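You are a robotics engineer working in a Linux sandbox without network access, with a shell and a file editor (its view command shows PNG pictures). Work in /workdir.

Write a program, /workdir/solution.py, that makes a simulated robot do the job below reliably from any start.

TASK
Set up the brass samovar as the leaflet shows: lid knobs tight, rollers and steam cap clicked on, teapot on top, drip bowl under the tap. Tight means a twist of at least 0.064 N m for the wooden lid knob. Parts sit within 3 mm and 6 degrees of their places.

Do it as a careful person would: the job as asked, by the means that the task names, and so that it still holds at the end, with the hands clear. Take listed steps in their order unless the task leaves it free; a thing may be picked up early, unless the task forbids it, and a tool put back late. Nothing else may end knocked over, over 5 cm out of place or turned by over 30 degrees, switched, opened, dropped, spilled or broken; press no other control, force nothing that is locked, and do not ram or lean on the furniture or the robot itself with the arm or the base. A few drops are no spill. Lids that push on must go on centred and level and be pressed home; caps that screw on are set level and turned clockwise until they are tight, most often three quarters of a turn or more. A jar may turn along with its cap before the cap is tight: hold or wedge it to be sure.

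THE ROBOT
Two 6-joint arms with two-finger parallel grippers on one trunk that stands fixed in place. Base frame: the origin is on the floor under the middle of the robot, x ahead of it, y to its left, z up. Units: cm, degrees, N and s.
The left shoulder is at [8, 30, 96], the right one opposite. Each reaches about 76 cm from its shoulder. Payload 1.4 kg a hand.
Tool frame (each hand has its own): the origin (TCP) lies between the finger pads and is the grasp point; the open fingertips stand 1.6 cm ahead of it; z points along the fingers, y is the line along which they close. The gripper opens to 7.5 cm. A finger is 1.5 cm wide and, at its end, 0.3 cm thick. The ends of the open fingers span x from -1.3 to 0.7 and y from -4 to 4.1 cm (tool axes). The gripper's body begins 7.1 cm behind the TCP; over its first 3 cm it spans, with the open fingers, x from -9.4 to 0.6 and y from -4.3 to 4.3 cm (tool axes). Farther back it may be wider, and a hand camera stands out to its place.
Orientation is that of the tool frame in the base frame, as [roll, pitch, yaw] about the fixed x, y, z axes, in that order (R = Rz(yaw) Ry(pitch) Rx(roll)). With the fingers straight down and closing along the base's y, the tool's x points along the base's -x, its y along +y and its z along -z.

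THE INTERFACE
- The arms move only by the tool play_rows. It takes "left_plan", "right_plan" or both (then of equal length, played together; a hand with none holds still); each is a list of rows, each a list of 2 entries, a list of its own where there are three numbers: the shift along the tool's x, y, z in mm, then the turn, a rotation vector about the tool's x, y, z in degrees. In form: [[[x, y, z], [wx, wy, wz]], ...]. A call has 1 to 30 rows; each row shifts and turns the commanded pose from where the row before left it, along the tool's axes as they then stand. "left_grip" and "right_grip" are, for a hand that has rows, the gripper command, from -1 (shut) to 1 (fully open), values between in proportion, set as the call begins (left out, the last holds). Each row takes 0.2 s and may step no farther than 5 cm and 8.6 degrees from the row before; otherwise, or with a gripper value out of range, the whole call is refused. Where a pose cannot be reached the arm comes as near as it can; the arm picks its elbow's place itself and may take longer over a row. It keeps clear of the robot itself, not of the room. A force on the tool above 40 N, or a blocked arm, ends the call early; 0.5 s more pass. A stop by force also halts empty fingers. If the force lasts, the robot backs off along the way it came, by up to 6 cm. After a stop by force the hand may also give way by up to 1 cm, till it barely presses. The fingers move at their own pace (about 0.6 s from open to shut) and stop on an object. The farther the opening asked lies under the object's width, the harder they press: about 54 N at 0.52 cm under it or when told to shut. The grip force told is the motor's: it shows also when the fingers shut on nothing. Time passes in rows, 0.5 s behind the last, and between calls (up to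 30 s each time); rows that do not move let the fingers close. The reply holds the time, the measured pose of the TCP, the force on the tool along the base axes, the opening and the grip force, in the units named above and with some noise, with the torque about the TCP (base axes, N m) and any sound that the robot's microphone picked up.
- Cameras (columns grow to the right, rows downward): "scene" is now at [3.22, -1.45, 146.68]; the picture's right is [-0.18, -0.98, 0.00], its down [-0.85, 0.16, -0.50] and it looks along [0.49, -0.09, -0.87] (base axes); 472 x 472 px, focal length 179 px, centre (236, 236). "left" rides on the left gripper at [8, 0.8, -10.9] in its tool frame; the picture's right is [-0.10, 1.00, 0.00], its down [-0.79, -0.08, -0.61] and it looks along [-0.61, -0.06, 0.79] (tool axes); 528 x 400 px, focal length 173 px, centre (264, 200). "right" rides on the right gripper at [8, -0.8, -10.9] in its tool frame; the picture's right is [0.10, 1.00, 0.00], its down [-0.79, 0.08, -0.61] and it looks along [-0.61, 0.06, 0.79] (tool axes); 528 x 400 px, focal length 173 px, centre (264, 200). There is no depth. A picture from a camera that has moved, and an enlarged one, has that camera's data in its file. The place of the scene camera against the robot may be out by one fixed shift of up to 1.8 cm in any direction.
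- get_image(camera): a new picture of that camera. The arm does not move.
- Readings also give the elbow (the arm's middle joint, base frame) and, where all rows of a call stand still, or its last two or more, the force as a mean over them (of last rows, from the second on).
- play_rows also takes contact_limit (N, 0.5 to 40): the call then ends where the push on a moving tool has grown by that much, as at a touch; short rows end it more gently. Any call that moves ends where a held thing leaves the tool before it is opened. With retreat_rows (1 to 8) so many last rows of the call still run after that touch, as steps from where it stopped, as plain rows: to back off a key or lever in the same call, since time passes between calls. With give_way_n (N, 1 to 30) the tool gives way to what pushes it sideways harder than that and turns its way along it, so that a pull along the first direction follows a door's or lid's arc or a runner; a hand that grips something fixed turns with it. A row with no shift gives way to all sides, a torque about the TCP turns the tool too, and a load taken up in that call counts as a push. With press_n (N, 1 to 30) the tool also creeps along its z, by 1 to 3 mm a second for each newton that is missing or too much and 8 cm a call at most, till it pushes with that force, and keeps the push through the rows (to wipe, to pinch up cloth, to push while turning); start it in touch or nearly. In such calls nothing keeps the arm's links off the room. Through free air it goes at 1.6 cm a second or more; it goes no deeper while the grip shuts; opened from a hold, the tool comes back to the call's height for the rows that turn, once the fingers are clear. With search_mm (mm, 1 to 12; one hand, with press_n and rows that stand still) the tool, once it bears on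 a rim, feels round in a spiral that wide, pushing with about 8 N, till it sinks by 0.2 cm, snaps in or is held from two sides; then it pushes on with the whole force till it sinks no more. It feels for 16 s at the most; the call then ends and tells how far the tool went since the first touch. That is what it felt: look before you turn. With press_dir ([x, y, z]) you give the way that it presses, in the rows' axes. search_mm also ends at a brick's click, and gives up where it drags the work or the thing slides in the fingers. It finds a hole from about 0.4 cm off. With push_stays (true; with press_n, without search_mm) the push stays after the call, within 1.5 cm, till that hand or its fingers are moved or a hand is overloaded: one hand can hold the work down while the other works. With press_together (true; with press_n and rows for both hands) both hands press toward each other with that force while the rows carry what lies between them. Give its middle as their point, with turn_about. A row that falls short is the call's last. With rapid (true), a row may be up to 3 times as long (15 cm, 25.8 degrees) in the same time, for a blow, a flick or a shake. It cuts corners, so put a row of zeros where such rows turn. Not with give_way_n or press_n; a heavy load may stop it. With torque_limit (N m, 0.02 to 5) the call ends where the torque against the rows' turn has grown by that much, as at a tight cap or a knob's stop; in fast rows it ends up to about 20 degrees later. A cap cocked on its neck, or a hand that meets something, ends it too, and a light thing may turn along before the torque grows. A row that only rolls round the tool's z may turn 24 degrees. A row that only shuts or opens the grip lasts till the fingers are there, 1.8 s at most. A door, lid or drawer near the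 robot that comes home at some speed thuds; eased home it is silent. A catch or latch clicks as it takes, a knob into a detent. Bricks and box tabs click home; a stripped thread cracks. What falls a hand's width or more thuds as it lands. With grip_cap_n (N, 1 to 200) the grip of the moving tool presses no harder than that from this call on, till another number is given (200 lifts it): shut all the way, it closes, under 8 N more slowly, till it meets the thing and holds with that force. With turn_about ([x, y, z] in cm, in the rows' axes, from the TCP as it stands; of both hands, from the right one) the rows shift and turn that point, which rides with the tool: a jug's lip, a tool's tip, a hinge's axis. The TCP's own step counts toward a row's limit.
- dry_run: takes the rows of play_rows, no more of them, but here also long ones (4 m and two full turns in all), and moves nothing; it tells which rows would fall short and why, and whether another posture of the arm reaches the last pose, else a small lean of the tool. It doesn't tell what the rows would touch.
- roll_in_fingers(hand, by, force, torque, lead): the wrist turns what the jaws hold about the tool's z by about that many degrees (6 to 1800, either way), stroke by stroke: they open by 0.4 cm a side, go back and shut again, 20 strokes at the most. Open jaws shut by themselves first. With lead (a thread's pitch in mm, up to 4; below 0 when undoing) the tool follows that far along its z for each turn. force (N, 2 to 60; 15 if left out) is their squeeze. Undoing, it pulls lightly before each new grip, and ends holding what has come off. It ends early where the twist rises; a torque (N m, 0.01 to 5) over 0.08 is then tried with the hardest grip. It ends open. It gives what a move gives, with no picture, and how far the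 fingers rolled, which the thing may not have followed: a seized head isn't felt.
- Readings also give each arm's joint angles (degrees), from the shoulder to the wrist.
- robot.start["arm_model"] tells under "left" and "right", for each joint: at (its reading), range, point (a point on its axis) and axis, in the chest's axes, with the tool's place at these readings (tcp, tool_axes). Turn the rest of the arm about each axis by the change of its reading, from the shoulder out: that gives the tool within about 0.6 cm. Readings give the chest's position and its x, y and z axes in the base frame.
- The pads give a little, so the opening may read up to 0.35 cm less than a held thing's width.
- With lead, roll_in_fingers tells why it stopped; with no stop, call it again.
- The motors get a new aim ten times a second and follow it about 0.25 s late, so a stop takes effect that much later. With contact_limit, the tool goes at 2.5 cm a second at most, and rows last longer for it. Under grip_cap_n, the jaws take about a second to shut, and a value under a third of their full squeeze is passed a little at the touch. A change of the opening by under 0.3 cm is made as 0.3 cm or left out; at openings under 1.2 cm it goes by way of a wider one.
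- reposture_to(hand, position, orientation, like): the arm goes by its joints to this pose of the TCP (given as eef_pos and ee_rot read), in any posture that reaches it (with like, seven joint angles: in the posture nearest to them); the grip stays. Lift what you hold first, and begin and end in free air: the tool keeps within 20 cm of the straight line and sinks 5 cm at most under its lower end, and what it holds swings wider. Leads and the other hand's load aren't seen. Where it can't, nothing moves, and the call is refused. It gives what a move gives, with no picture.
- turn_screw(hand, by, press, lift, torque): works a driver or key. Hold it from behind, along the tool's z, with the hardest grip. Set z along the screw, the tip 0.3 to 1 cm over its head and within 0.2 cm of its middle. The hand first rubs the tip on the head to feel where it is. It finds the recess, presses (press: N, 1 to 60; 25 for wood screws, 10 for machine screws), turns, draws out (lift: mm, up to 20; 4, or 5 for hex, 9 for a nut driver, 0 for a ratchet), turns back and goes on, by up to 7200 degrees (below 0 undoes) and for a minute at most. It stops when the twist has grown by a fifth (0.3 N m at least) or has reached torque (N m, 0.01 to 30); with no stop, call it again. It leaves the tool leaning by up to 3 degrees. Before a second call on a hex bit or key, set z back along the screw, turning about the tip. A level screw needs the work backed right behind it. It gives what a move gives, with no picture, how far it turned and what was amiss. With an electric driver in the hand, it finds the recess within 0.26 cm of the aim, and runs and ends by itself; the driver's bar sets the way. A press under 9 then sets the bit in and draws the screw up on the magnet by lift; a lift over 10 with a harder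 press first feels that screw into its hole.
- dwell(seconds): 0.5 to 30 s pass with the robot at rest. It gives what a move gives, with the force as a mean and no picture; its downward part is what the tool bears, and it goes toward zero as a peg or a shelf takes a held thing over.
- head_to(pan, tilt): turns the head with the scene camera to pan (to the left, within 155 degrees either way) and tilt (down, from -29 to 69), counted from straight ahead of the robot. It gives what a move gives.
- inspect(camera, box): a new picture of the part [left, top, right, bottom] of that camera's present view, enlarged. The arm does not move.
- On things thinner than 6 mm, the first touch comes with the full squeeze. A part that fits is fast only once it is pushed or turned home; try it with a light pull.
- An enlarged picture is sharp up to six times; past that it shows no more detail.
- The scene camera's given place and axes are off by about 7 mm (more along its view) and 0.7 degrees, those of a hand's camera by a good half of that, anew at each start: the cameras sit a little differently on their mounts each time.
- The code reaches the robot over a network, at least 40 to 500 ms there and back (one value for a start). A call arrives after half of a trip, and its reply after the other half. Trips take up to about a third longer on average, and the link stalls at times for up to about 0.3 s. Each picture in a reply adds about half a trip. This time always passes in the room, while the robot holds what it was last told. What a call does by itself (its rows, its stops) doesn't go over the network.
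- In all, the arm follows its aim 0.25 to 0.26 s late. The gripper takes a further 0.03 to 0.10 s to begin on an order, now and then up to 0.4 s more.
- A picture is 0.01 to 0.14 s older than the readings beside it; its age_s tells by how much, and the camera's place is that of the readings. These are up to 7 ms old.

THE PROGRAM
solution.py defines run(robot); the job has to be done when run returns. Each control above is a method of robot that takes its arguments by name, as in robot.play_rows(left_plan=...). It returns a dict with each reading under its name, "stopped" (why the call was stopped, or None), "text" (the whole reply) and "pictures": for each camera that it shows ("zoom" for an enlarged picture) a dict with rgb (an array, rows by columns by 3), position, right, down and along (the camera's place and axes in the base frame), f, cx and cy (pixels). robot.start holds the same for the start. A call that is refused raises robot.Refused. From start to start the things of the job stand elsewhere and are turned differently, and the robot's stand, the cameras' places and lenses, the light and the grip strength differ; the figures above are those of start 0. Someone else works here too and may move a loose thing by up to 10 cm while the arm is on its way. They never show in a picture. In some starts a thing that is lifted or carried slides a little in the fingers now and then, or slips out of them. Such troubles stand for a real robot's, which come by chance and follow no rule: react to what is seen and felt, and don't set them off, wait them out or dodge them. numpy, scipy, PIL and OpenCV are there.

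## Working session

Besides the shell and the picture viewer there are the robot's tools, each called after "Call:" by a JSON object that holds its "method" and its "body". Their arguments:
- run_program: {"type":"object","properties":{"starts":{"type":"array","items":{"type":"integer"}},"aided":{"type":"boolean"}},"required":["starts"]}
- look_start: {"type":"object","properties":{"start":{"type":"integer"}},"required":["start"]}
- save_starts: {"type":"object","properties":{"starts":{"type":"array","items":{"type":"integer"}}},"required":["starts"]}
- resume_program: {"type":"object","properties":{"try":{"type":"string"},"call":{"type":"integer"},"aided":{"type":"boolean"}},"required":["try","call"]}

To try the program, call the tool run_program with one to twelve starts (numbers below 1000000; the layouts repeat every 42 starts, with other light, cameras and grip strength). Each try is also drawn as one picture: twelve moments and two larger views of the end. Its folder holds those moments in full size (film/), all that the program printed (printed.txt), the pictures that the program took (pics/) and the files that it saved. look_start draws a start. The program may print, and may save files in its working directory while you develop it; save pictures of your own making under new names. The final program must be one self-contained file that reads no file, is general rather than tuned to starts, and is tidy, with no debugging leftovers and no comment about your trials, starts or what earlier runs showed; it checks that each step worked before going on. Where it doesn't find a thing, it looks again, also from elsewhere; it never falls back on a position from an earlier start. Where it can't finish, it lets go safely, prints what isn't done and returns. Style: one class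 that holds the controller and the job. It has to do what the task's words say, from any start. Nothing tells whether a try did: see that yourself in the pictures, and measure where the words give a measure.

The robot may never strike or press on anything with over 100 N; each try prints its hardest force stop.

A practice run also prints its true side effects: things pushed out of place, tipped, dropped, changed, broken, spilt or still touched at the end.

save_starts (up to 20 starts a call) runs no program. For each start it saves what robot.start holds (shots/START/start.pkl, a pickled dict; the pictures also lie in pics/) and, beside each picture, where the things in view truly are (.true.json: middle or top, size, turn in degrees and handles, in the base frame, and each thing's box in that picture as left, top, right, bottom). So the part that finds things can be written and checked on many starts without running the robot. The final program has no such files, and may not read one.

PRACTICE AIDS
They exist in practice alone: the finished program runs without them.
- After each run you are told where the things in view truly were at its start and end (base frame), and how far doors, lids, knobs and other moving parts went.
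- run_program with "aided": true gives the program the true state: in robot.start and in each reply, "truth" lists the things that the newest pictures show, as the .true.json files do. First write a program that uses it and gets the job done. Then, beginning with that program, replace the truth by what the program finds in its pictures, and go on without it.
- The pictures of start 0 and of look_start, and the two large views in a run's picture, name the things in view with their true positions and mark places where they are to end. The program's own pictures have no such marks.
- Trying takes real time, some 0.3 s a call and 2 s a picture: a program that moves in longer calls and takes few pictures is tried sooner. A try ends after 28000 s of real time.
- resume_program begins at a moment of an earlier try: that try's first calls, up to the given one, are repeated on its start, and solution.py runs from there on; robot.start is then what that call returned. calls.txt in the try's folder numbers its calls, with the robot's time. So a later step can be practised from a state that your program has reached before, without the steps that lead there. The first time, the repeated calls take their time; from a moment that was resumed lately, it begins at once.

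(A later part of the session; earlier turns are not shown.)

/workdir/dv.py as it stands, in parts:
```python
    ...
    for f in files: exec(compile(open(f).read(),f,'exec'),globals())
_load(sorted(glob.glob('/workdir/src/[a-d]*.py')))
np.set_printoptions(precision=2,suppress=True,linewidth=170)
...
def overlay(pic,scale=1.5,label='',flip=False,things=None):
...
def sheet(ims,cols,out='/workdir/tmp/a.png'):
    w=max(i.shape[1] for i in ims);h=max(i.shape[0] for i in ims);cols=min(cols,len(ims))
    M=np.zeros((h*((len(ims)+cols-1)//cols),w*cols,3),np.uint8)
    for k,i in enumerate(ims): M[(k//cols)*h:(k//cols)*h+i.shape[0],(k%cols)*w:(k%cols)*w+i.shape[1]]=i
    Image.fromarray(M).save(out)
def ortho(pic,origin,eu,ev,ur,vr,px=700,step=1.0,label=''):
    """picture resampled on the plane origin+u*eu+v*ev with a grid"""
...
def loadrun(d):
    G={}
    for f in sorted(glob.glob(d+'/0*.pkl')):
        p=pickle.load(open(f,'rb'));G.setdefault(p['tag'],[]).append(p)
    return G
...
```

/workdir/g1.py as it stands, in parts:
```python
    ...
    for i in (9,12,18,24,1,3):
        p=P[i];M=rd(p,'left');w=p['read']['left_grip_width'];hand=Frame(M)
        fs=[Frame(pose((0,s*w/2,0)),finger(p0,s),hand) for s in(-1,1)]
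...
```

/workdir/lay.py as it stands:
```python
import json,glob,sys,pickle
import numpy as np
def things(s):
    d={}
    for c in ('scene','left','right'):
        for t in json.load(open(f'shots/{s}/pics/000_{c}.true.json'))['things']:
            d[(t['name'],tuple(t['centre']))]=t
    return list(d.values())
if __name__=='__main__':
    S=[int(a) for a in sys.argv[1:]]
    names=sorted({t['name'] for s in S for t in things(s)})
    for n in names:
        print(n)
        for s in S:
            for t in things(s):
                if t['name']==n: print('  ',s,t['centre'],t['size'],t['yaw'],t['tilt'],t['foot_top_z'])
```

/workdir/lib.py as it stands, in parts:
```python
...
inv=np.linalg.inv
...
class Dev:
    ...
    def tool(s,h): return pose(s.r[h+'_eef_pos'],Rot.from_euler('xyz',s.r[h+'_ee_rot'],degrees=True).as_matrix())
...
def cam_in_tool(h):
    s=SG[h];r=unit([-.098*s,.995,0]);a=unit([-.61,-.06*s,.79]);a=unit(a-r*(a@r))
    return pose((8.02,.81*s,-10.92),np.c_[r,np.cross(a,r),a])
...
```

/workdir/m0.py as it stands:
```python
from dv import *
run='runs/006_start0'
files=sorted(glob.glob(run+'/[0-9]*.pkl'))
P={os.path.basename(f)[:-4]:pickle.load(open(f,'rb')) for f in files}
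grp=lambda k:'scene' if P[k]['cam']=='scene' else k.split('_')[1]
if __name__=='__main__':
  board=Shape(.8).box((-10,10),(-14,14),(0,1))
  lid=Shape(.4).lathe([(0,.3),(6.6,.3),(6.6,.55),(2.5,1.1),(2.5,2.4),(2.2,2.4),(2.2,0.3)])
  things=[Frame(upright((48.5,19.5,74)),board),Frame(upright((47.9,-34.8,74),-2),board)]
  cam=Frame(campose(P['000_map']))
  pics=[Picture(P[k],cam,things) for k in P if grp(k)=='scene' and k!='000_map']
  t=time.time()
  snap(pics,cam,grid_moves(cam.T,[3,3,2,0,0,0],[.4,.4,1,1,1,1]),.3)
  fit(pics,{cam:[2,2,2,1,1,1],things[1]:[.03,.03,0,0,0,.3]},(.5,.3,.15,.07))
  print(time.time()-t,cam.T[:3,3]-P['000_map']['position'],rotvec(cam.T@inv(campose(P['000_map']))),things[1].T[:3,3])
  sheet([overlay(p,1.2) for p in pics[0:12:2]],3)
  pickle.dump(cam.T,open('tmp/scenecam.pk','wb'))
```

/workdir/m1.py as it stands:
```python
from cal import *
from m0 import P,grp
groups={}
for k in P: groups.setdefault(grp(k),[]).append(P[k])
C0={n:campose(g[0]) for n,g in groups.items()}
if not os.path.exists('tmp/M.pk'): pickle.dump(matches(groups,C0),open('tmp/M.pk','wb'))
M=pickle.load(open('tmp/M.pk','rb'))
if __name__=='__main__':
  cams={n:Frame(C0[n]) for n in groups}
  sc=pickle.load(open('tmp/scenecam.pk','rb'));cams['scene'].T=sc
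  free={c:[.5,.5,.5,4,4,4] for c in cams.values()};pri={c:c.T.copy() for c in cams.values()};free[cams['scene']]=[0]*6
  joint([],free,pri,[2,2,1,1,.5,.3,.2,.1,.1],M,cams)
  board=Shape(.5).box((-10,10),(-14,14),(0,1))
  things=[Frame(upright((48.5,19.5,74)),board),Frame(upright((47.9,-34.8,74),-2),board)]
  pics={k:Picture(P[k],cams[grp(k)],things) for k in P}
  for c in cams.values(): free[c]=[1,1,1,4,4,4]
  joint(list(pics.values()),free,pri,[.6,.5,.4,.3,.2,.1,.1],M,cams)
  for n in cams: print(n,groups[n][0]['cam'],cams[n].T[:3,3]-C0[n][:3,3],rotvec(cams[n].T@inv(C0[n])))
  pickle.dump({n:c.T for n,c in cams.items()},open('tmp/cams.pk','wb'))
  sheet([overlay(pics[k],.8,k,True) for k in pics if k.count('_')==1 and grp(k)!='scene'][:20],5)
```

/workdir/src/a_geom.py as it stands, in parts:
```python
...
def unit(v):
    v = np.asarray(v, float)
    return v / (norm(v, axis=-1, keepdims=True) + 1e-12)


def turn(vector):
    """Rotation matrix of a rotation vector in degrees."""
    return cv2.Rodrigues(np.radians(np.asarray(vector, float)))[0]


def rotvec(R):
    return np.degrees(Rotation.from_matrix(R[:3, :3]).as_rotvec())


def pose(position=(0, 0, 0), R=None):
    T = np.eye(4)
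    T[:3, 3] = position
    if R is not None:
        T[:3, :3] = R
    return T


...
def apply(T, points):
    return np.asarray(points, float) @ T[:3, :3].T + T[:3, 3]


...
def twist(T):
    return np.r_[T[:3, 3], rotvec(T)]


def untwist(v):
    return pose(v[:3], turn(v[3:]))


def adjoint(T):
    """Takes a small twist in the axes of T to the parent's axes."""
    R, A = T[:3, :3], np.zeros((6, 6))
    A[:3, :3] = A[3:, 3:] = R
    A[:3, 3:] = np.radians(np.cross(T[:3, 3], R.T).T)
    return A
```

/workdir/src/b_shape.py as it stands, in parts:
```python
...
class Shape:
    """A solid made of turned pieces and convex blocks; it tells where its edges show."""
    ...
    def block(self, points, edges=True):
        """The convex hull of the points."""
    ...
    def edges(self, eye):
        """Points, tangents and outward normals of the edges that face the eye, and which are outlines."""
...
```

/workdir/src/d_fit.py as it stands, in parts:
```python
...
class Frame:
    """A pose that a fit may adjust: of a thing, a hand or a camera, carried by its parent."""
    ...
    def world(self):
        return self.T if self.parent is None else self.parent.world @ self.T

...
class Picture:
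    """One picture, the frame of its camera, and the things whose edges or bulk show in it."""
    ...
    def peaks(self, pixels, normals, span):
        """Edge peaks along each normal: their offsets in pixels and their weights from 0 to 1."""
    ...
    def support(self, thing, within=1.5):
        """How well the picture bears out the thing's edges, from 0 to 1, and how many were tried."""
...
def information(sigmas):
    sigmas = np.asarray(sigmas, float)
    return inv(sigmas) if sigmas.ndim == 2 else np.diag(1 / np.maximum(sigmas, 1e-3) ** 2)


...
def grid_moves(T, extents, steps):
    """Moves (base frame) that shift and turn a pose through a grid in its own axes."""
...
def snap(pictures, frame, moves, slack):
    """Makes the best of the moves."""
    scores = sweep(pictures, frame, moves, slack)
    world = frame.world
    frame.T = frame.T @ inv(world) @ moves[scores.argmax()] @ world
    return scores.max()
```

View /workdir/tmp/a.png

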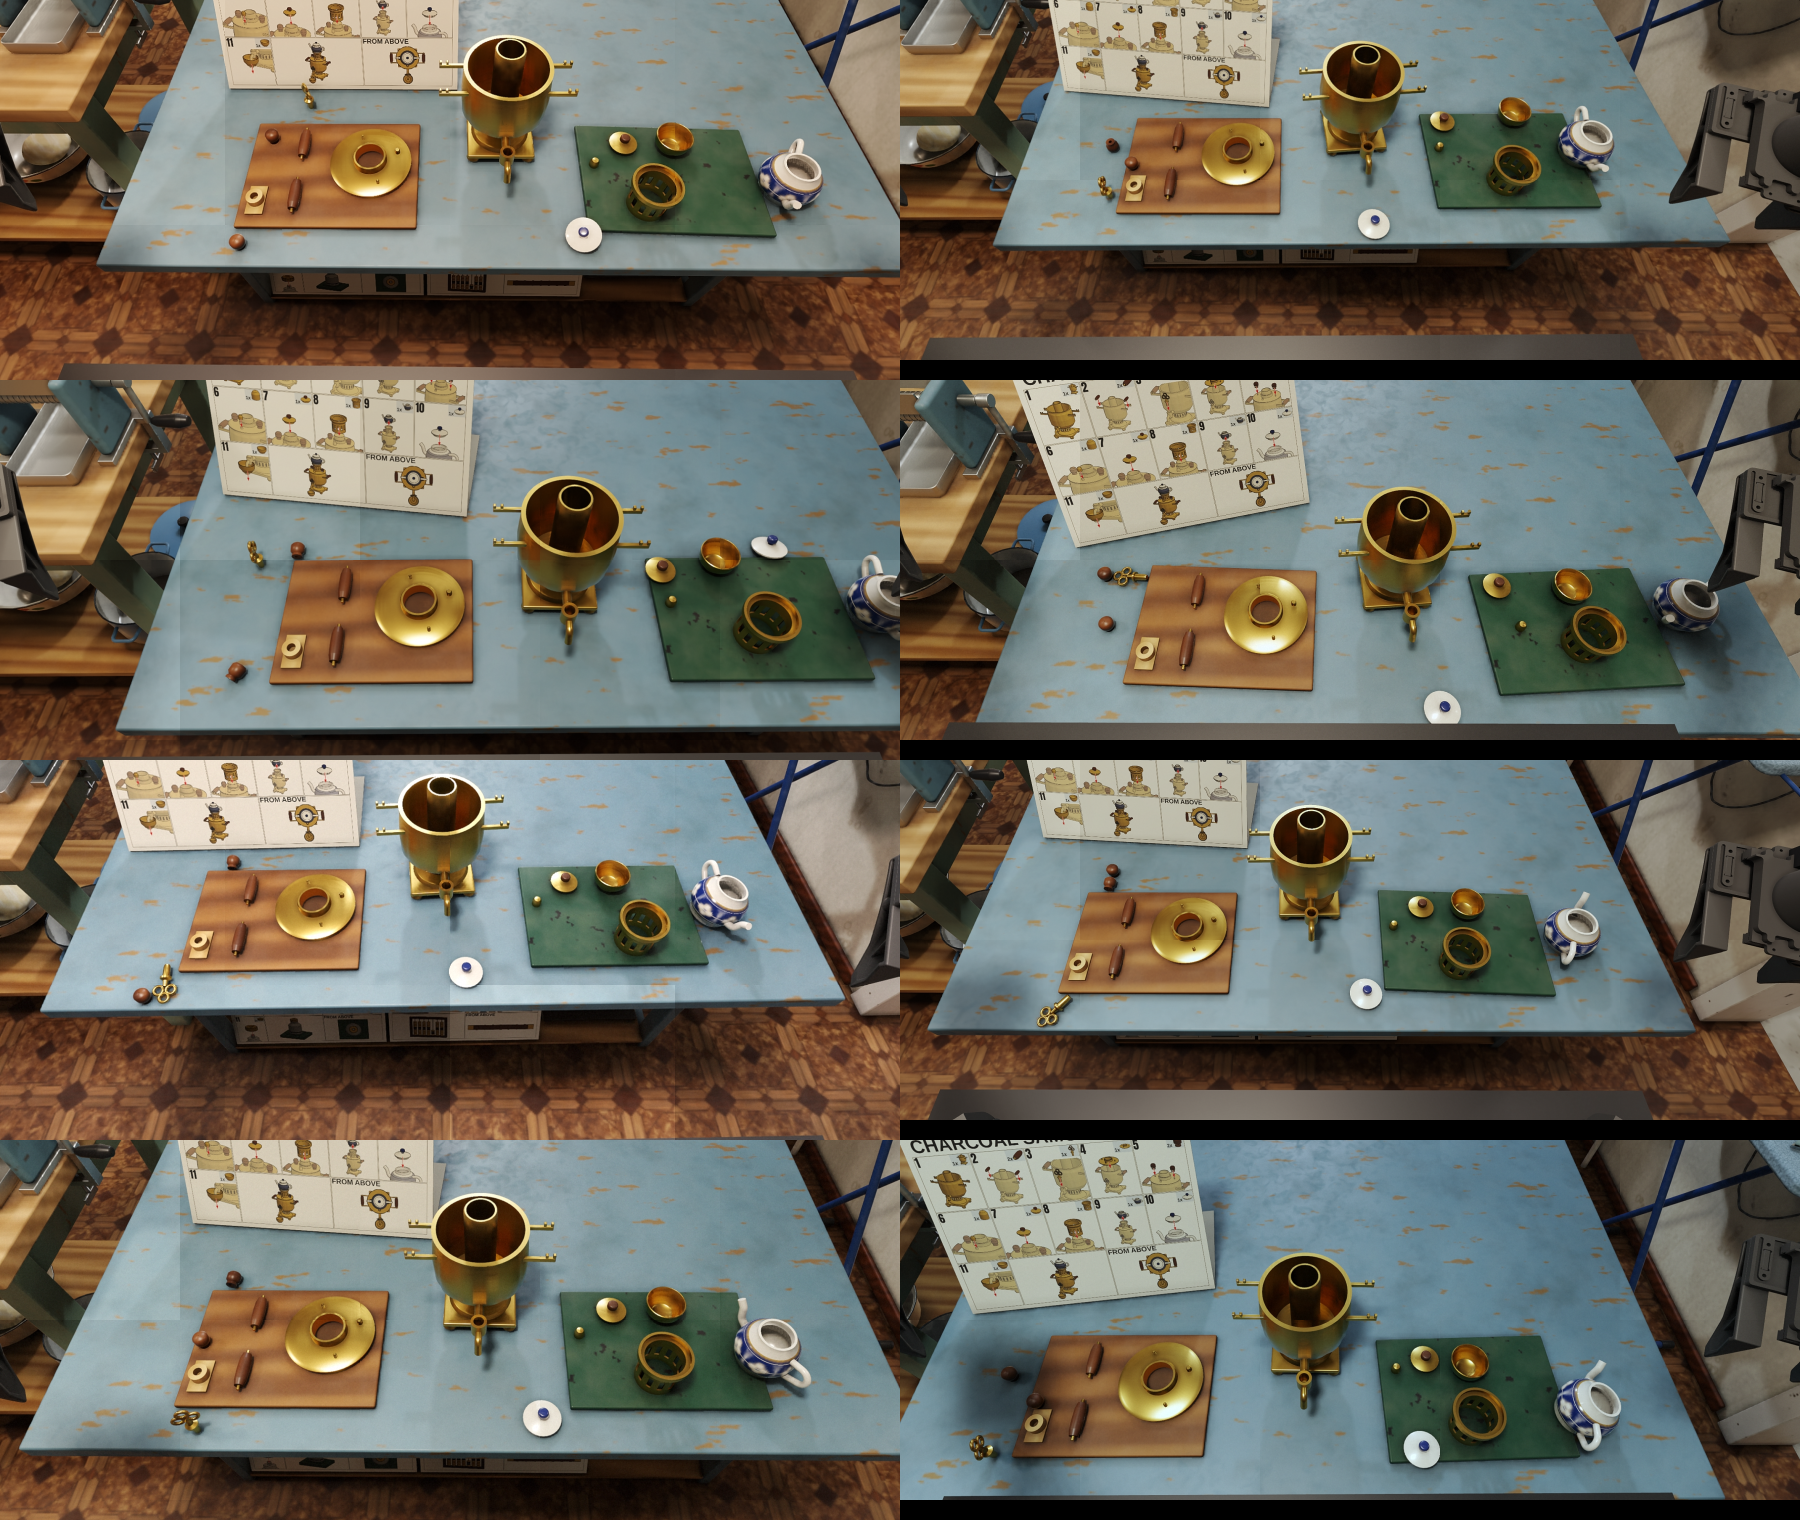

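```bash
cd /workdir
cat > src/e_arm.py <<'EOF'


# ---------------------------------------------------------------- an arm

def joint(offset, axis, degrees):
    """Poses at an offset, turned about x, y or z (0, 1, 2) by each of the angles."""
    T = np.tile(pose(offset), np.shape(degrees) + (1, 1))
    i, j = (axis + 1) % 3, (axis + 2) % 3
    T[..., i, i] = T[..., j, j] = np.cos(np.radians(degrees))
    T[..., j, i] = np.sin(np.radians(degrees))
    T[..., i, j] = -T[..., j, i]
    return T


class Arm:
    """One arm's kinematics, and what has been learnt of how its true joints differ from their readings.

    Joint angles are true ones unless they are called readings. The errors are a Kalman filter's state:
    joint offsets, joint flex under load, a twist of the base, and one of the tool that fades with travel.
    """
    LOW, HIGH = np.array([-148, -88, 16, -88, 2, -118]), np.array([173, 118, 175, 88, 178, 118])
    FLANGE = pose((16.63, 0, -4.4), turn(Y * 90))
    WEIGHTS = ((1, (0, 0, 13), 12), (2, (12, 0, 5), 9), (3, (4, 0, 2), 4.5), (4, (3, 0, 0), 4), (5, (8, 0, 0), 6))
    FRICTION = np.array([0.22, 0.75, 0.7, 0.62, 0.52, 0.47])
    STIFFNESS = np.radians([80, 80, 80, 10, 10, 10])
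    FLEX, FLEX_DOUBT = np.array([0, 0, 0, 0, 0, 0.]), np.array([0.01, 0.3, 0.3, 1, 1, 1])
    LOCAL_DOUBT = np.array([0.1, 0.1, 0.1, 0.2, 0.2, 0.2])

    def __init__(self, name):
        self.name, self.side = name, 1 if name == 'left' else -1
        self.shoulder = np.array([6, 30 * self.side, 96])
        self.errors = np.r_[np.zeros(6), self.FLEX, np.zeros(12)]
        self.doubt = np.diag(np.r_[[2.0] * 6, self.FLEX_DOUBT, 0.5, 0.5, 0.3, 0.3, 0.3, 0.5, self.LOCAL_DOUBT] ** 2)
        self.readings, self.load = None, 0.0
        self.hand = Frame(np.eye(4))

    def links(self, q):
        """The frames of the six links and of the tool."""
        q, s = np.moveaxis(np.asarray(q, float), -1, 0), self.side
        steps = (joint(self.shoulder, 2, -s * q[0]), joint((2, 0, 0), 1, q[1]), joint((0, 0, 26.4), 1, q[2] - 90),
                 joint((24.5, 0, 6), 1, q[3]), joint((7.4, 0, 0), 2, s * (q[4] - 90)), joint((0, 0, 0), 0, -s * q[5]),
                 self.FLANGE)
        return list(itertools.accumulate(steps, np.matmul))

    def angles(self, T):
        """The joint angles that put the tool at the poses; NaN where none do."""
        wrist = T @ inv(self.FLANGE)
        x, y, z = np.moveaxis(wrist[..., :3, 3] - self.shoulder, -1, 0)
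        pan = np.arctan2(y, x)
        R = joint((0, 0, 0), 2, -np.degrees(pan)) @ wrist
        pitch, roll = np.arctan2(-R[..., 2, 0], R[..., 0, 0]), np.arctan2(-R[..., 1, 2], R[..., 1, 1])
        u, v = np.hypot(x, y) - 2 - 7.4 * np.cos(pitch), z + 7.4 * np.sin(pitch)
        with np.errstate(invalid='ignore'):
            lean = np.pi / 2 - np.arctan2(v, u) - np.arccos((60.71 + u * u + v * v) / (52.8 * np.hypot(u, v)))
        fore = np.arctan2(6, 24.5) - np.arctan2(v - 26.4 * np.cos(lean), u - 26.4 * np.sin(lean))
        yaw = np.arcsin(np.clip(R[..., 1, 0], -1, 1))
        return np.degrees(np.stack([-self.side * pan, lean, fore - lean + np.pi / 2, pitch - fore,
                                    np.pi / 2 + self.side * yaw, -self.side * roll], -1))

    def jacobian(self, q):
        """The tool's shift and turn (base axes) for a degree of each joint."""
        links, s = self.links(q), self.side
        axes = [sign * link[:3, k] for link, k, sign in zip(links, (2, 1, 1, 1, 2, 0), (-s, 1, 1, 1, s, -s))]
        return np.array([np.r_[np.radians(np.cross(a, links[6][:3, 3] - link[:3, 3])), a]
                         for a, link in zip(axes, links)]).T

    def torques(self, q, force):
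        """The joint torques, in N m, that go with a force at the tool."""
        return np.degrees(force @ self.jacobian(q)[:3]) / 100

    def weight(self, q):
        """The torques that the arm's own weight and its load put on the joints."""
        links, J = self.links(q), self.jacobian(q)
        total = self.torques(q, -Z * self.load)
        for k, middle, newtons in self.WEIGHTS:
            rise = np.degrees(J[2]) + np.cross(J[3:].T, apply(links[k], middle) - links[6][:3, 3])[:, 2]
            total[:k + 1] -= newtons * rise[:k + 1] / 100
        return total

    def true_angles(self, readings, errors=None):
        errors = self.errors if errors is None else errors
        return readings + errors[:6] + errors[6:12] * self.weight(readings)

    def as_readings(self, q):
        return 2 * q - self.true_angles(2 * q - self.true_angles(q))

    def _base(self, errors):
        return pose(self.shoulder) @ untwist(errors[12:18]) @ pose(-self.shoulder)

    def place(self, q, errors=None):
        """Where the tool truly is at these joint angles."""
        errors = self.errors if errors is None else errors
        return self._base(errors) @ self.links(q)[6] @ untwist(errors[18:])

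    def reach(self, T):
        """The joint angles that truly put the tool at the poses."""
        return self.angles(inv(self._base(self.errors)) @ T @ inv(untwist(self.errors[18:])))

    def room(self, q):
        """How many degrees the joints have left to their nearest limit."""
        readings = q - self.errors[:6]
        return np.nan_to_num(np.minimum(readings - self.LOW, self.HIGH - readings).min(-1), nan=-99)

    def moved_to(self, readings):
        if self.readings is not None:
            fade = np.r_[np.ones(18), [np.exp(-max(norm(readings - self.readings) - 0.3, 0) / 40)] * 6]
            self.errors *= fade
            self.doubt = self.doubt * np.outer(fade, fade) + np.diag((1 - fade ** 2) * np.r_[[0] * 18, self.LOCAL_DOUBT] ** 2)
        self.readings, self.q = readings, self.true_angles(readings)
        self.hand.T = self.expected = self.place(self.q)

    def _sensitivity(self):
        nudged = self.errors + 1e-3 * np.eye(24)
        return np.array([twist(inv(self.expected) @ self.place(self.true_angles(self.readings, e), e))
                         for e in nudged]).T / 1e-3

    def hand_doubt(self):
        H = self._sensitivity()
        return H @ self.doubt @ H.T

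    def learn(self, covariance):
        """Takes in a fit that has moved the hand's frame and left it with this covariance."""
        H, seen = self._sensitivity(), self.hand.T
        before = H @ self.doubt @ H.T
        gain = self.doubt @ H.T @ inv(before)
        for _ in range(2):
            self.errors = self.errors + gain @ twist(inv(self.expected) @ seen)
            self.moved_to(self.readings)
        self.doubt = self.doubt - gain @ (before - covariance) @ gain.T
EOF
sed -i "s#src/\[a-d\]\*.py#src/[a-e]*.py#" dv.py
cat >> dv.py <<'EOF'
def rd(p,h):
    r=p['read'] if 'read' in p else p
    return pose(r[h+'_eef_pos'],Rotation.from_euler('xyz',r[h+'_ee_rot'],degrees=True).as_matrix())
def learn_pose(arm,T,sig):
    P=arm.hand_doubt();I=information(sig);C=inv(inv(P)+I);arm.hand.T=arm.hand.T@untwist(C@I@twist(inv(arm.hand.T)@T));arm.learn(C)
EOF
cat > g2.py <<'EOF'
from g1 import *
from m1 import groups,C0
par,C,_=pickle.load(open('tmp/fit1.pk','rb'))
arms={h:Arm(h) for h in('left','right')}
for h,a in arms.items():
    a.doubt[18:,18:]+=np.diag([.3,.3,.3,.3,.3,.3])**2
    for n in C:
        if groups[n][0]['cam']!=h or n=='v20': continue
        a.readings=None;a.doubt[18:,18:]+=0;a.moved_to(a.angles(C0[n]@inv(lib.cam_in_tool(h))));T=C[n]@inv(lib.cam_in_tool(h))
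        if __name__=='__main__':print(n,twist(inv(a.hand.T)@T))
        learn_pose(a,T,[.1,.1,.1,.2,.2,.2])
    print(a.errors.reshape(4,6));print(np.sqrt(np.diag(a.doubt)).reshape(4,6))
def rel(p):
    T={}
    for h,a in arms.items(): a.readings=None;a.moved_to(a.angles(rd(p,h)));T[h]=a.hand.T
    return inv(T['left'])@T['right']@lib.cam_in_tool('right')
if __name__=='__main__':
    ims=[]
    for i,(o,eu,ur) in ((9,((0,0,0),X,(-14,12))),(10,((0,0,0),X,(-9,3))),(15,((.3,0,0),Y,(-13,13))),(16,((.3,0,0),Y,(-6,6))),(19,((.3,0,0),Y,(-6,6))),(24,((-4.4,0,0),Y,(-13,13)))):
        pic=Picture(P[i],Frame(rel(P[i])));print(i,pic.camera.T[:3,3])
        ims.append(ortho(pic,o,eu,-Z,ur,(-3,ur[1]-ur[0]-3),600,1 if ur[1]<10 else 2,str(i)))
    sheet(ims,3)
EOF
rm -f tmp/a.png; python3 g2.py
```

```text
v0 [-0.34 -0.31  0.07  0.36 -0.49 -3.72]
v1 [ 0.06 -0.25 -0.1  -0.08 -0.35 -0.03]
v2 [ 0.02 -0.06  0.07 -0.05  0.02 -0.18]
v3 [-0.03  0.03  0.26 -0.08  0.32  0.78]
v4 [-0.22 -0.07  0.22 -0.41 -0.44  0.19]
v5 [ 0.09  0.07 -0.02  0.2  -0.03  0.4 ]
v6 [ 0.11 -0.08  0.01 -0.12  0.01  0.28]
v7 [ 0.03  0.15  0.03 -0.18  0.    0.28]
v8 [-0.03 -0.18  0.13  0.12  0.24  0.17]
v9 [ 0.06  0.07  0.13 -0.07  0.05  0.09]
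v10 [ 0.17 -0.15  0.06  0.18 -0.12  0.07]
[[-0.39  0.23 -0.12 -0.01 -1.11  2.9 ]
 [ 0.    0.02  0.08  0.43  0.63  0.  ]
 [ 0.12  0.27  0.02 -0.02 -0.58  0.04]
 [-0.35 -0.27  0.19 -0.33 -0.38 -0.08]]
[[0.49 0.4  0.35 0.26 0.16 0.37]
 [0.01 0.03 0.05 0.11 0.4  1.  ]
 [0.09 0.1  0.15 0.1  0.18 0.49]
 [0.09 0.08 0.07 0.14 0.14 0.35]]
v11 [-0.94  0.3  -0.53  1.85 -3.17 -0.87]
v12 [-0.26  0.08 -0.09 -0.13 -0.4   0.45]
v13 [ 0.44 -0.16 -0.02  0.16  0.06 -1.44]
v14 [ 0.15 -0.46 -0.03  0.08 -0.35  0.62]
v15 [ 0.05 -0.12 -0.06  0.44 -0.11  0.11]
v16 [ 0.24  0.1   0.06  0.2  -0.03 -0.02]
v17 [ 0.07  0.1  -0.02 -0.15  0.03 -0.05]
v18 [-0.03  0.18  0.06 -0.08  0.14 -0.07]
v19 [ 0.02  0.13 -0.05  0.01  0.04 -0.23]
[[ 0.36 -0.07 -0.12 -2.85  2.17 -0.76]
 [-0.    0.05  0.04  0.44  0.28 -0.  ]
 [-1.23  0.44  0.15 -0.16 -0.61  0.02]
 [-0.02  0.04  0.46  0.02 -0.47 -0.04]]
[[0.5  0.53 0.3  0.25 0.13 0.37]
 [0.01 0.04 0.05 0.19 0.37 1.  ]
 [0.1  0.11 0.16 0.11 0.17 0.49]
 [0.09 0.08 0.08 0.14 0.14 0.35]]
9 [  6.01 -26.97  -3.86]
10 [  6.01 -26.97  -3.86]
15 [27.98 -3.52 -4.85]
16 [27.98 -3.52 -4.85]
19 [28.02 -3.47 -4.83]
24 [-27.13  -5.96  -4.89]
```

View /workdir/tmp/a.png

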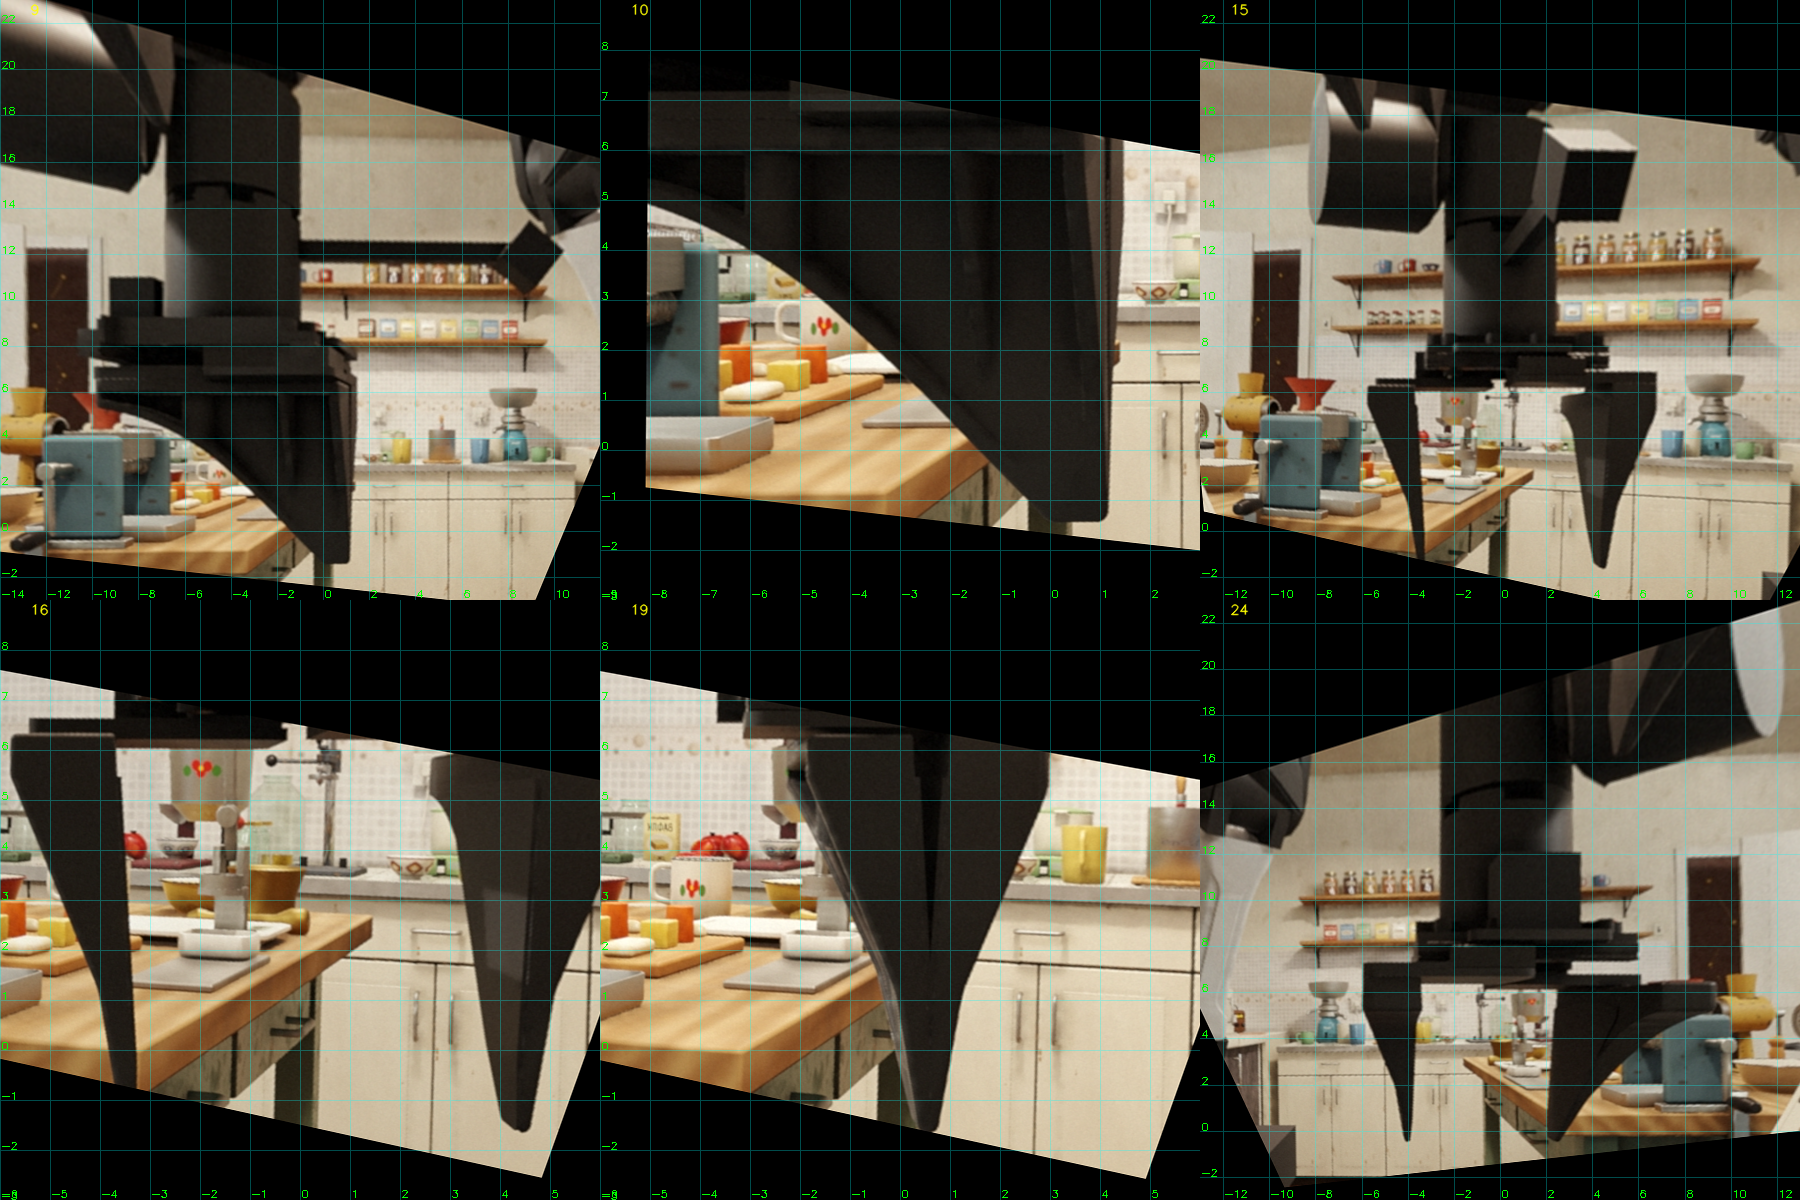

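```bash
cd /workdir; rm -f tmp/a.png; cat > g3.py <<'EOF'
import io,contextlib
with contextlib.redirect_stdout(io.StringIO()):
    from g2 import *
def finger(p,side):
    s=Shape(.21);S=p.reshape(-1,5).copy();S[0,0]=1.6;S[:3,3]=0
    for a,b in zip(S,S[1:]):
        s.block([(x,side*y,c[0]) for c in (a,b) for x in c[1:3] for y in c[3:5]])
    c=s.creases;c=c[(abs(c[:,5])>.1)|(c[:,2]>1.59)];s.creases=c[c[:,12]>0]
    return s
p0=np.array([[1.6,-.5,.62,0,.25],[1.15,-.95,.65,0,.33],[-1.3,-3.5,.72,0,.7],[-3.2,-5.6,.78,.1,1.45],[-5.0,-8.6,.8,.22,2.15]]).ravel()
if __name__=='__main__':
  par={'a':p0.copy()}
  cams={};pics=[];mk={};fs={}
  def add(p,key,T,h):
    if key not in cams: cams[key]=Frame(T)
    w=p['read'][h+'_grip_width'];F=[Frame(pose((0,s*w/2,0)),finger(p0,s)) for s in(-1,1)]
    pics.append(Picture(p,cams[key],F));pics[-1].key=key
  for p in P[:8]: add(p,'left0',lib.cam_in_tool('left'),'left')
  for i in range(8,29):
    if (i-8)%3: add(P[i],f'o{(i-8)//3}',rel(P[i]),'left')
  for s in (0,1,3,4,7,11,18,19):
    G=loadrun(f'runs/008_start{s}')
    for h in('left','right'):
        for k in('0f','1f'): add(G[h+k][0],f'{h}{s}',lib.cam_in_tool(h),h)
  pri={c:c.T.copy() for c in cams.values()}
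  for k,c in cams.items():
    ps=[p for p in pics if p.key==k];snap(ps,c,grid_moves(c.T,[1.2,1.2,1.2,0,0,0],[.08,.08,.15,1,1,1]),.08)
  fr={c:[.5,.5,.5,.25,.25,.25] for c in cams.values()}
  # alternate: cameras, then shape by numeric gradient
  for slack in (.15,.12,.1,.08,.06,.05,.04,.04):
    rows=[];n=len(p0)+6*len(cams);H=np.zeros((n,n));g=np.zeros(n);q=par['a'];sh={s:finger(q,s) for s in(-1,1)}
    S=q.reshape(-1,5)
    for pic in pics:
        ci=len(p0)+6*list(cams).index(pic.key)
        for t,s in zip(pic.things,(-1,1)): t.shape=sh[s]
        for t,s in zip(pic.things,(-1,1)):
            pts,px,nm,dep,ol=pic.edges(t)
            if len(pts)<4: continue
            sl=np.c_[nm,-(nm*(px-pic.centre)).sum(1)/pic.f];sl=(sl*(pic.f/dep)[:,None])@pic.camera.world[:3,:3].T
            J=np.zeros((len(pts),n));J[:,ci:ci+6]=-np.c_[sl,np.radians(np.cross(pts,sl))]@adjoint(pic.camera.T)
            loc=pts-t.T[:3,3];loc[:,1]*=s;u=np.interp(-loc[:,2],-S[:,0],np.arange(len(S)))
            lo=[np.interp(u,np.arange(len(S)),S[:,j]) for j in range(5)];fx=(loc[:,0]-lo[1])/(lo[2]-lo[1]);fy=(loc[:,1]-lo[3])/(lo[4]-lo[3])
            for k in range(len(S)):
                w=np.clip(1-abs(u-k),0,1)
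                J[:,5*k+1]=w*(1-fx)*sl[:,0];J[:,5*k+2]=w*fx*sl[:,0];J[:,5*k+3]=w*(1-fy)*sl[:,1]*s*(k>2);J[:,5*k+4]=w*fy*sl[:,1]*s
            width=np.clip(slack*pic.f/dep,.9,20);o,wt=pic.peaks(px,nm,int(2.5*width.max())+1);L=wt*np.exp(-.5*(o/width[:,None])**2);tot=L.sum(1)
            tg=(L**2*o).sum(1)/((L**2).sum(1)+1e-30);w=np.where(ol,1,.1)/np.hypot(.5,.02*pic.f/dep)**2*tot/(tot+.25)*.5
            H+=J.T@(J*w[:,None]);g+=J.T@(w*tg)
    ii=np.arange(len(p0));H[ii,ii]+=1/.2**2;g[ii]-=(q-p0)/.2**2
    for j,c in enumerate(cams.values()):
        i=len(p0)+6*j;I=information(fr[c]);H[i:i+6,i:i+6]+=I;g[i:i+6]-=I@twist(inv(pri[c])@c.T)
    st=np.linalg.solve(H,g);par['a']=q+st[:len(p0)]
    for j,c in enumerate(cams.values()): c.T=c.T@untwist(st[len(p0)+6*j:][:6])
  print(par['a'].reshape(-1,5))
  D=[]
  for k,c in cams.items():
    print(k,c.T[:3,3]-pri[c][:3,3],rotvec(c.T@inv(pri[c])),[round(p.support(t)[0],2) for p in pics if p.key==k for t in p.things])
    if k[0]!='o':D.append(c.T[:3,3]-pri[c][:3,3])
  print(np.mean(D,0),np.std(D,0))
  sheet([overlay(pics[i],.85,pics[i].key,True) for i in (1,3,7,9,11,13,19,22,23,24,25,30)],4)
EOF
python3 g3.py
```

```text
[[ 1.6  -0.5   0.47  0.    0.26]
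 [ 1.15 -1.02  0.55  0.    0.28]
 [-1.3  -2.91  0.54  0.    0.75]
 [-3.2  -4.84  0.56  0.21  1.54]
 [-5.   -7.78  0.58  0.29  2.28]]
left0 [-0.41 -0.39  0.38] [-0.42 -0.3  -0.22] [0.51, 0.61, 0.0, 0.67, 0.5, 0.6, 0.69, 0.69, 0.48, 0.56, 0.5, 0.49, 0.34, 0.34, 0.15, 0.16, 0.72, 0.76, 0.69, 0.76]
o0 [-1.01  1.38  0.35] [ 0.42 -0.63 -0.44] [0.62, 0.76, 0.53, 0.72]
o1 [-0.79 -0.46 -0.1 ] [ 0.14  0.46 -0.34] [0.69, 0.76, 0.65, 0.65]
o2 [-0.56 -0.38 -0.1 ] [-0.24  0.54  0.1 ] [0.9, 0.84, 0.8, 0.74]
o3 [ 0.65 -0.97  0.18] [-0.68 -0.14 -0.57] [0.49, 0.67, 0.45, 0.65]
o4 [-1.15 -1.95 -0.74] [ 0.14 -1.3   0.37] [0.6, 0.38, 0.53, 0.25]
o5 [-0.4  -0.14 -0.18] [-0.   -0.42 -0.12] [0.86, 0.6, 0.72, 0.52]
o6 [-0.61 -0.6  -0.02] [-0.03 -0.32  0.59] [0.47, 0.54, 0.42, 0.38]
right0 [-0.11  0.1   0.6 ] [ 0.28 -0.24 -0.32] [0.76, 0.64, 0.68, 0.79]
left1 [-0.77 -0.58  0.79] [-0.15  0.25 -0.26] [0.77, 0.81, 0.82, 0.8]
right1 [-0.35  0.04 -0.22] [-0.14  0.05 -0.08] [0.74, 0.8, 0.61, 0.8]
left3 [-0.35  0.12  0.4 ] [0.58 0.26 0.03] [0.73, 0.8, 0.63, 0.77]
right3 [-0.95  0.26  0.4 ] [-0.    0.01  0.09] [0.71, 0.75, 0.8, 0.66]
left4 [-0.31  0.04  0.06] [-0.03 -0.1  -0.15] [0.83, 0.76, 0.82, 0.76]
right4 [-0.32 -0.01  0.45] [-0.01  0.24 -0.33] [0.83, 0.66, 0.6, 0.79]
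left7 [0.16 0.27 0.49] [-0.02 -0.04 -0.12] [0.83, 0.8, 0.85, 0.77]
right7 [-0.34  0.05  0.55] [-0.05  0.15  0.16] [0.73, 0.58, 0.57, 0.74]
left11 [0.13 0.02 0.02] [-0.01  0.2   0.08] [0.81, 0.78, 0.79, 0.83]
right11 [-0.26  0.51  0.51] [0.06 0.12 0.13] [0.63, 0.69, 0.74, 0.8]
left18 [0.26 0.3  0.35] [0.16 0.16 0.05] [0.78, 0.83, 0.71, 0.82]
right18 [-0.3   0.26  0.31] [ 0.21 -0.06 -0.01] [0.8, 0.67, 0.79, 0.82]
left19 [0.34 0.45 0.12] [ 0.21 -0.25 -0.05] [0.65, 0.79, 0.72, 0.8]
right19 [-0.35 -0.11 -0.1 ] [ 0.05  0.24 -0.21] [0.74, 0.66, 0.79, 0.77]
[-0.24  0.08  0.32] [0.33 0.27 0.26]
```

View /workdir/tmp/a.png

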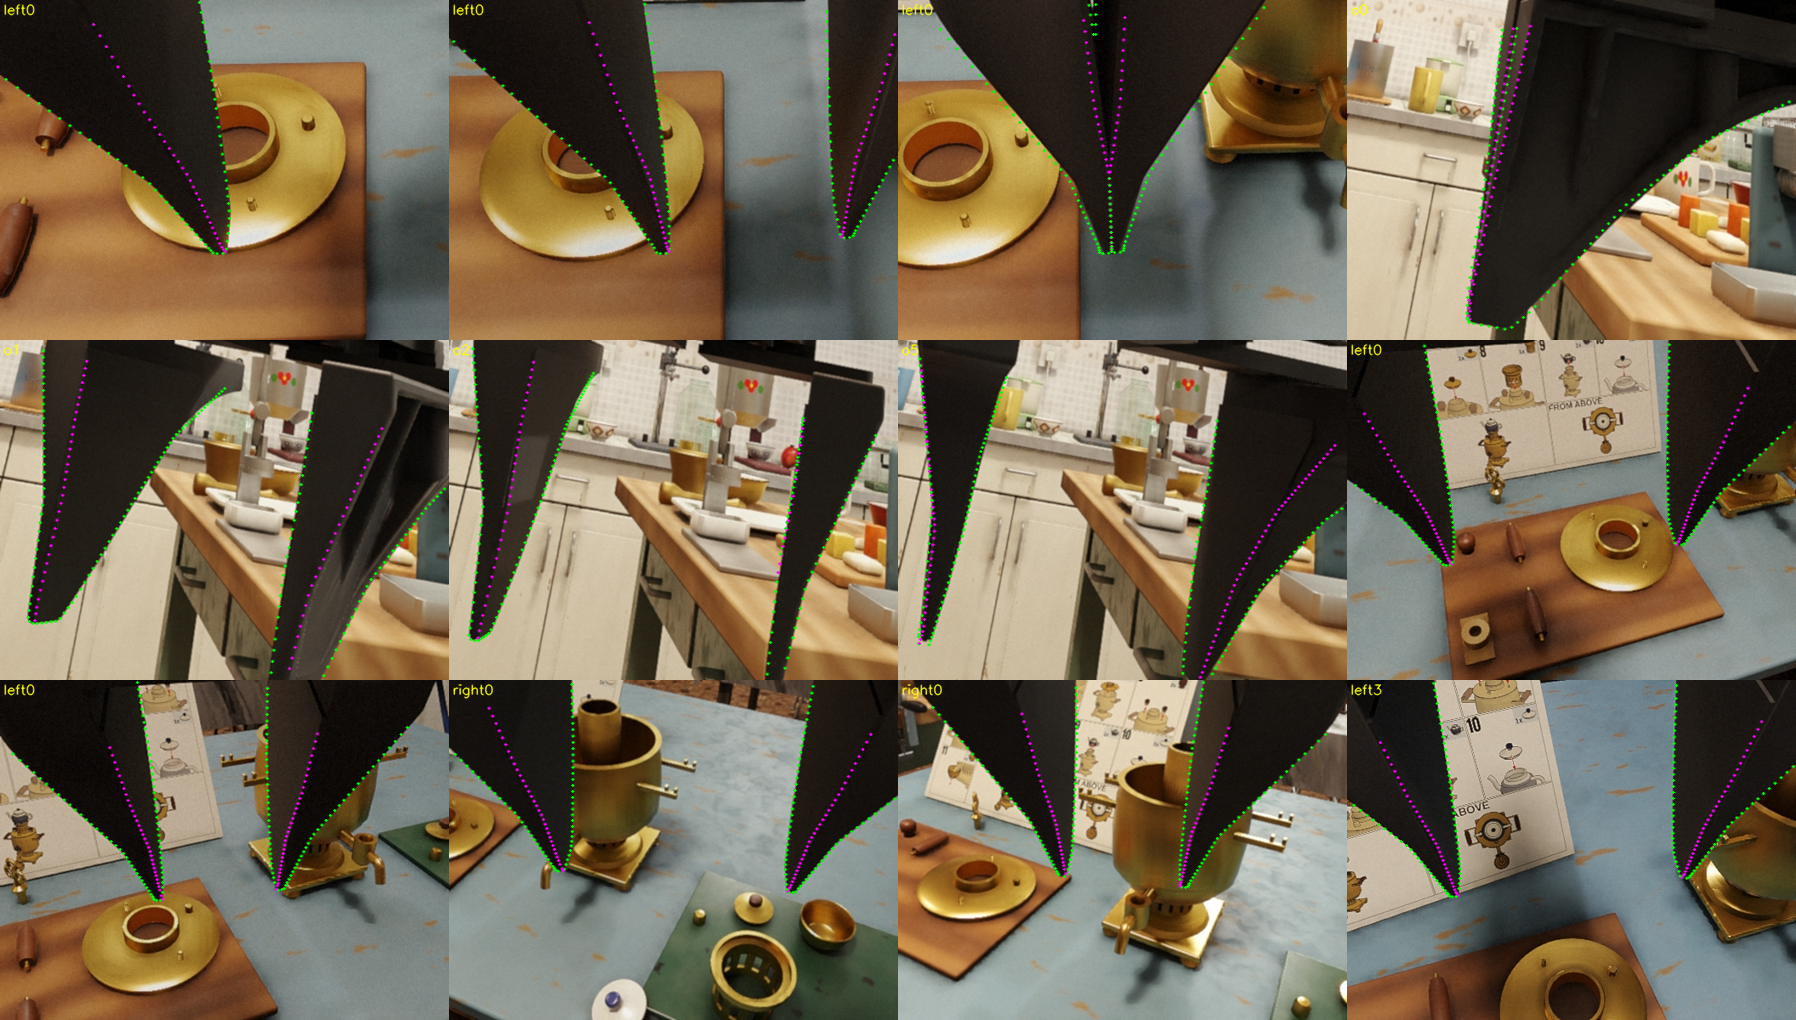

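```bash
cd /workdir; rm -f tmp/a.png
python3 lay.py 1 4 7 11 18 19 3 0 | grep -A16 -E "lid knob|tap key|teapot lid|blue teapot" | grep -vE " 0 \[" | head -60; python3 - <<'EOF'
import io,contextlib
with contextlib.redirect_stdout(io.StringIO()):
    from g2 import *
a=arms['left'];ims=[]
for i in (30,31):
    p=P[i];a.readings=None;a.moved_to(a.angles(rd(p,'left')));pic=Picture(p,Frame(a.hand.T@lib.cam_in_tool('left')))
    if i==30:
        ims.append(pic.rgb[::-1,::-1])
        up=unit([np.sin(np.radians(30)),0,np.cos(np.radians(30))])
        ims.append(ortho(pic,(66.8,10,74),-Y,up,(-8,8),(0,16),800,2))
sheet(ims,2)
EOF
```

```text
brass tap key
   7 [41.9, 30.6, 74.7] [3.7, 1.6, 6.0] 173.0 99 [73.4, 75.9]
   11 [41.5, 39.9, 74.7] [3.7, 1.6, 6.0] 96.0 99 [73.4, 75.9]
   18 [30.5, 38.2, 74.7] [3.7, 1.6, 6.0] -132.0 99 [73.4, 75.9]
dark green enamel board
--
little blue teapot
   11 [53.6, -48.0, 77.9] [15.4, 8.6, 7.0] 3.0 9 [73.7, 82.2]
   3 [29.5, -41.3, 78.2] [15.4, 8.6, 7.0] 157.0 15 [73.0, 83.3]
little teapot lid
   4 [50.2, -46.2, 75.9] [5.2, 5.2, 2.8] -179.0 17 [73.8, 78.1]
samovar leaflet
small steam cap
--
wooden lid knob
   1 [51.3, 31.6, 75.2] [2.2, 2.1, 2.4] 145.0 180 [74.0, 76.4]
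   4 [30.1, 33.2, 75.0] [2.2, 2.1, 2.4] 58.0 87 [73.5, 76.6]
   4 [50.2, 28.2, 75.0] [2.2, 2.1, 2.4] 96.0 87 [73.5, 76.6]
   11 [65.1, 34.3, 75.1] [2.2, 2.1, 2.4] -90.0 78 [73.8, 76.3]
   18 [55.3, 34.8, 75.0] [2.2, 2.1, 2.4] 78.0 87 [73.6, 76.4]
   19 [60.5, 40.6, 75.0] [2.2, 2.1, 2.4] -95.0 87 [73.8, 76.3]
```

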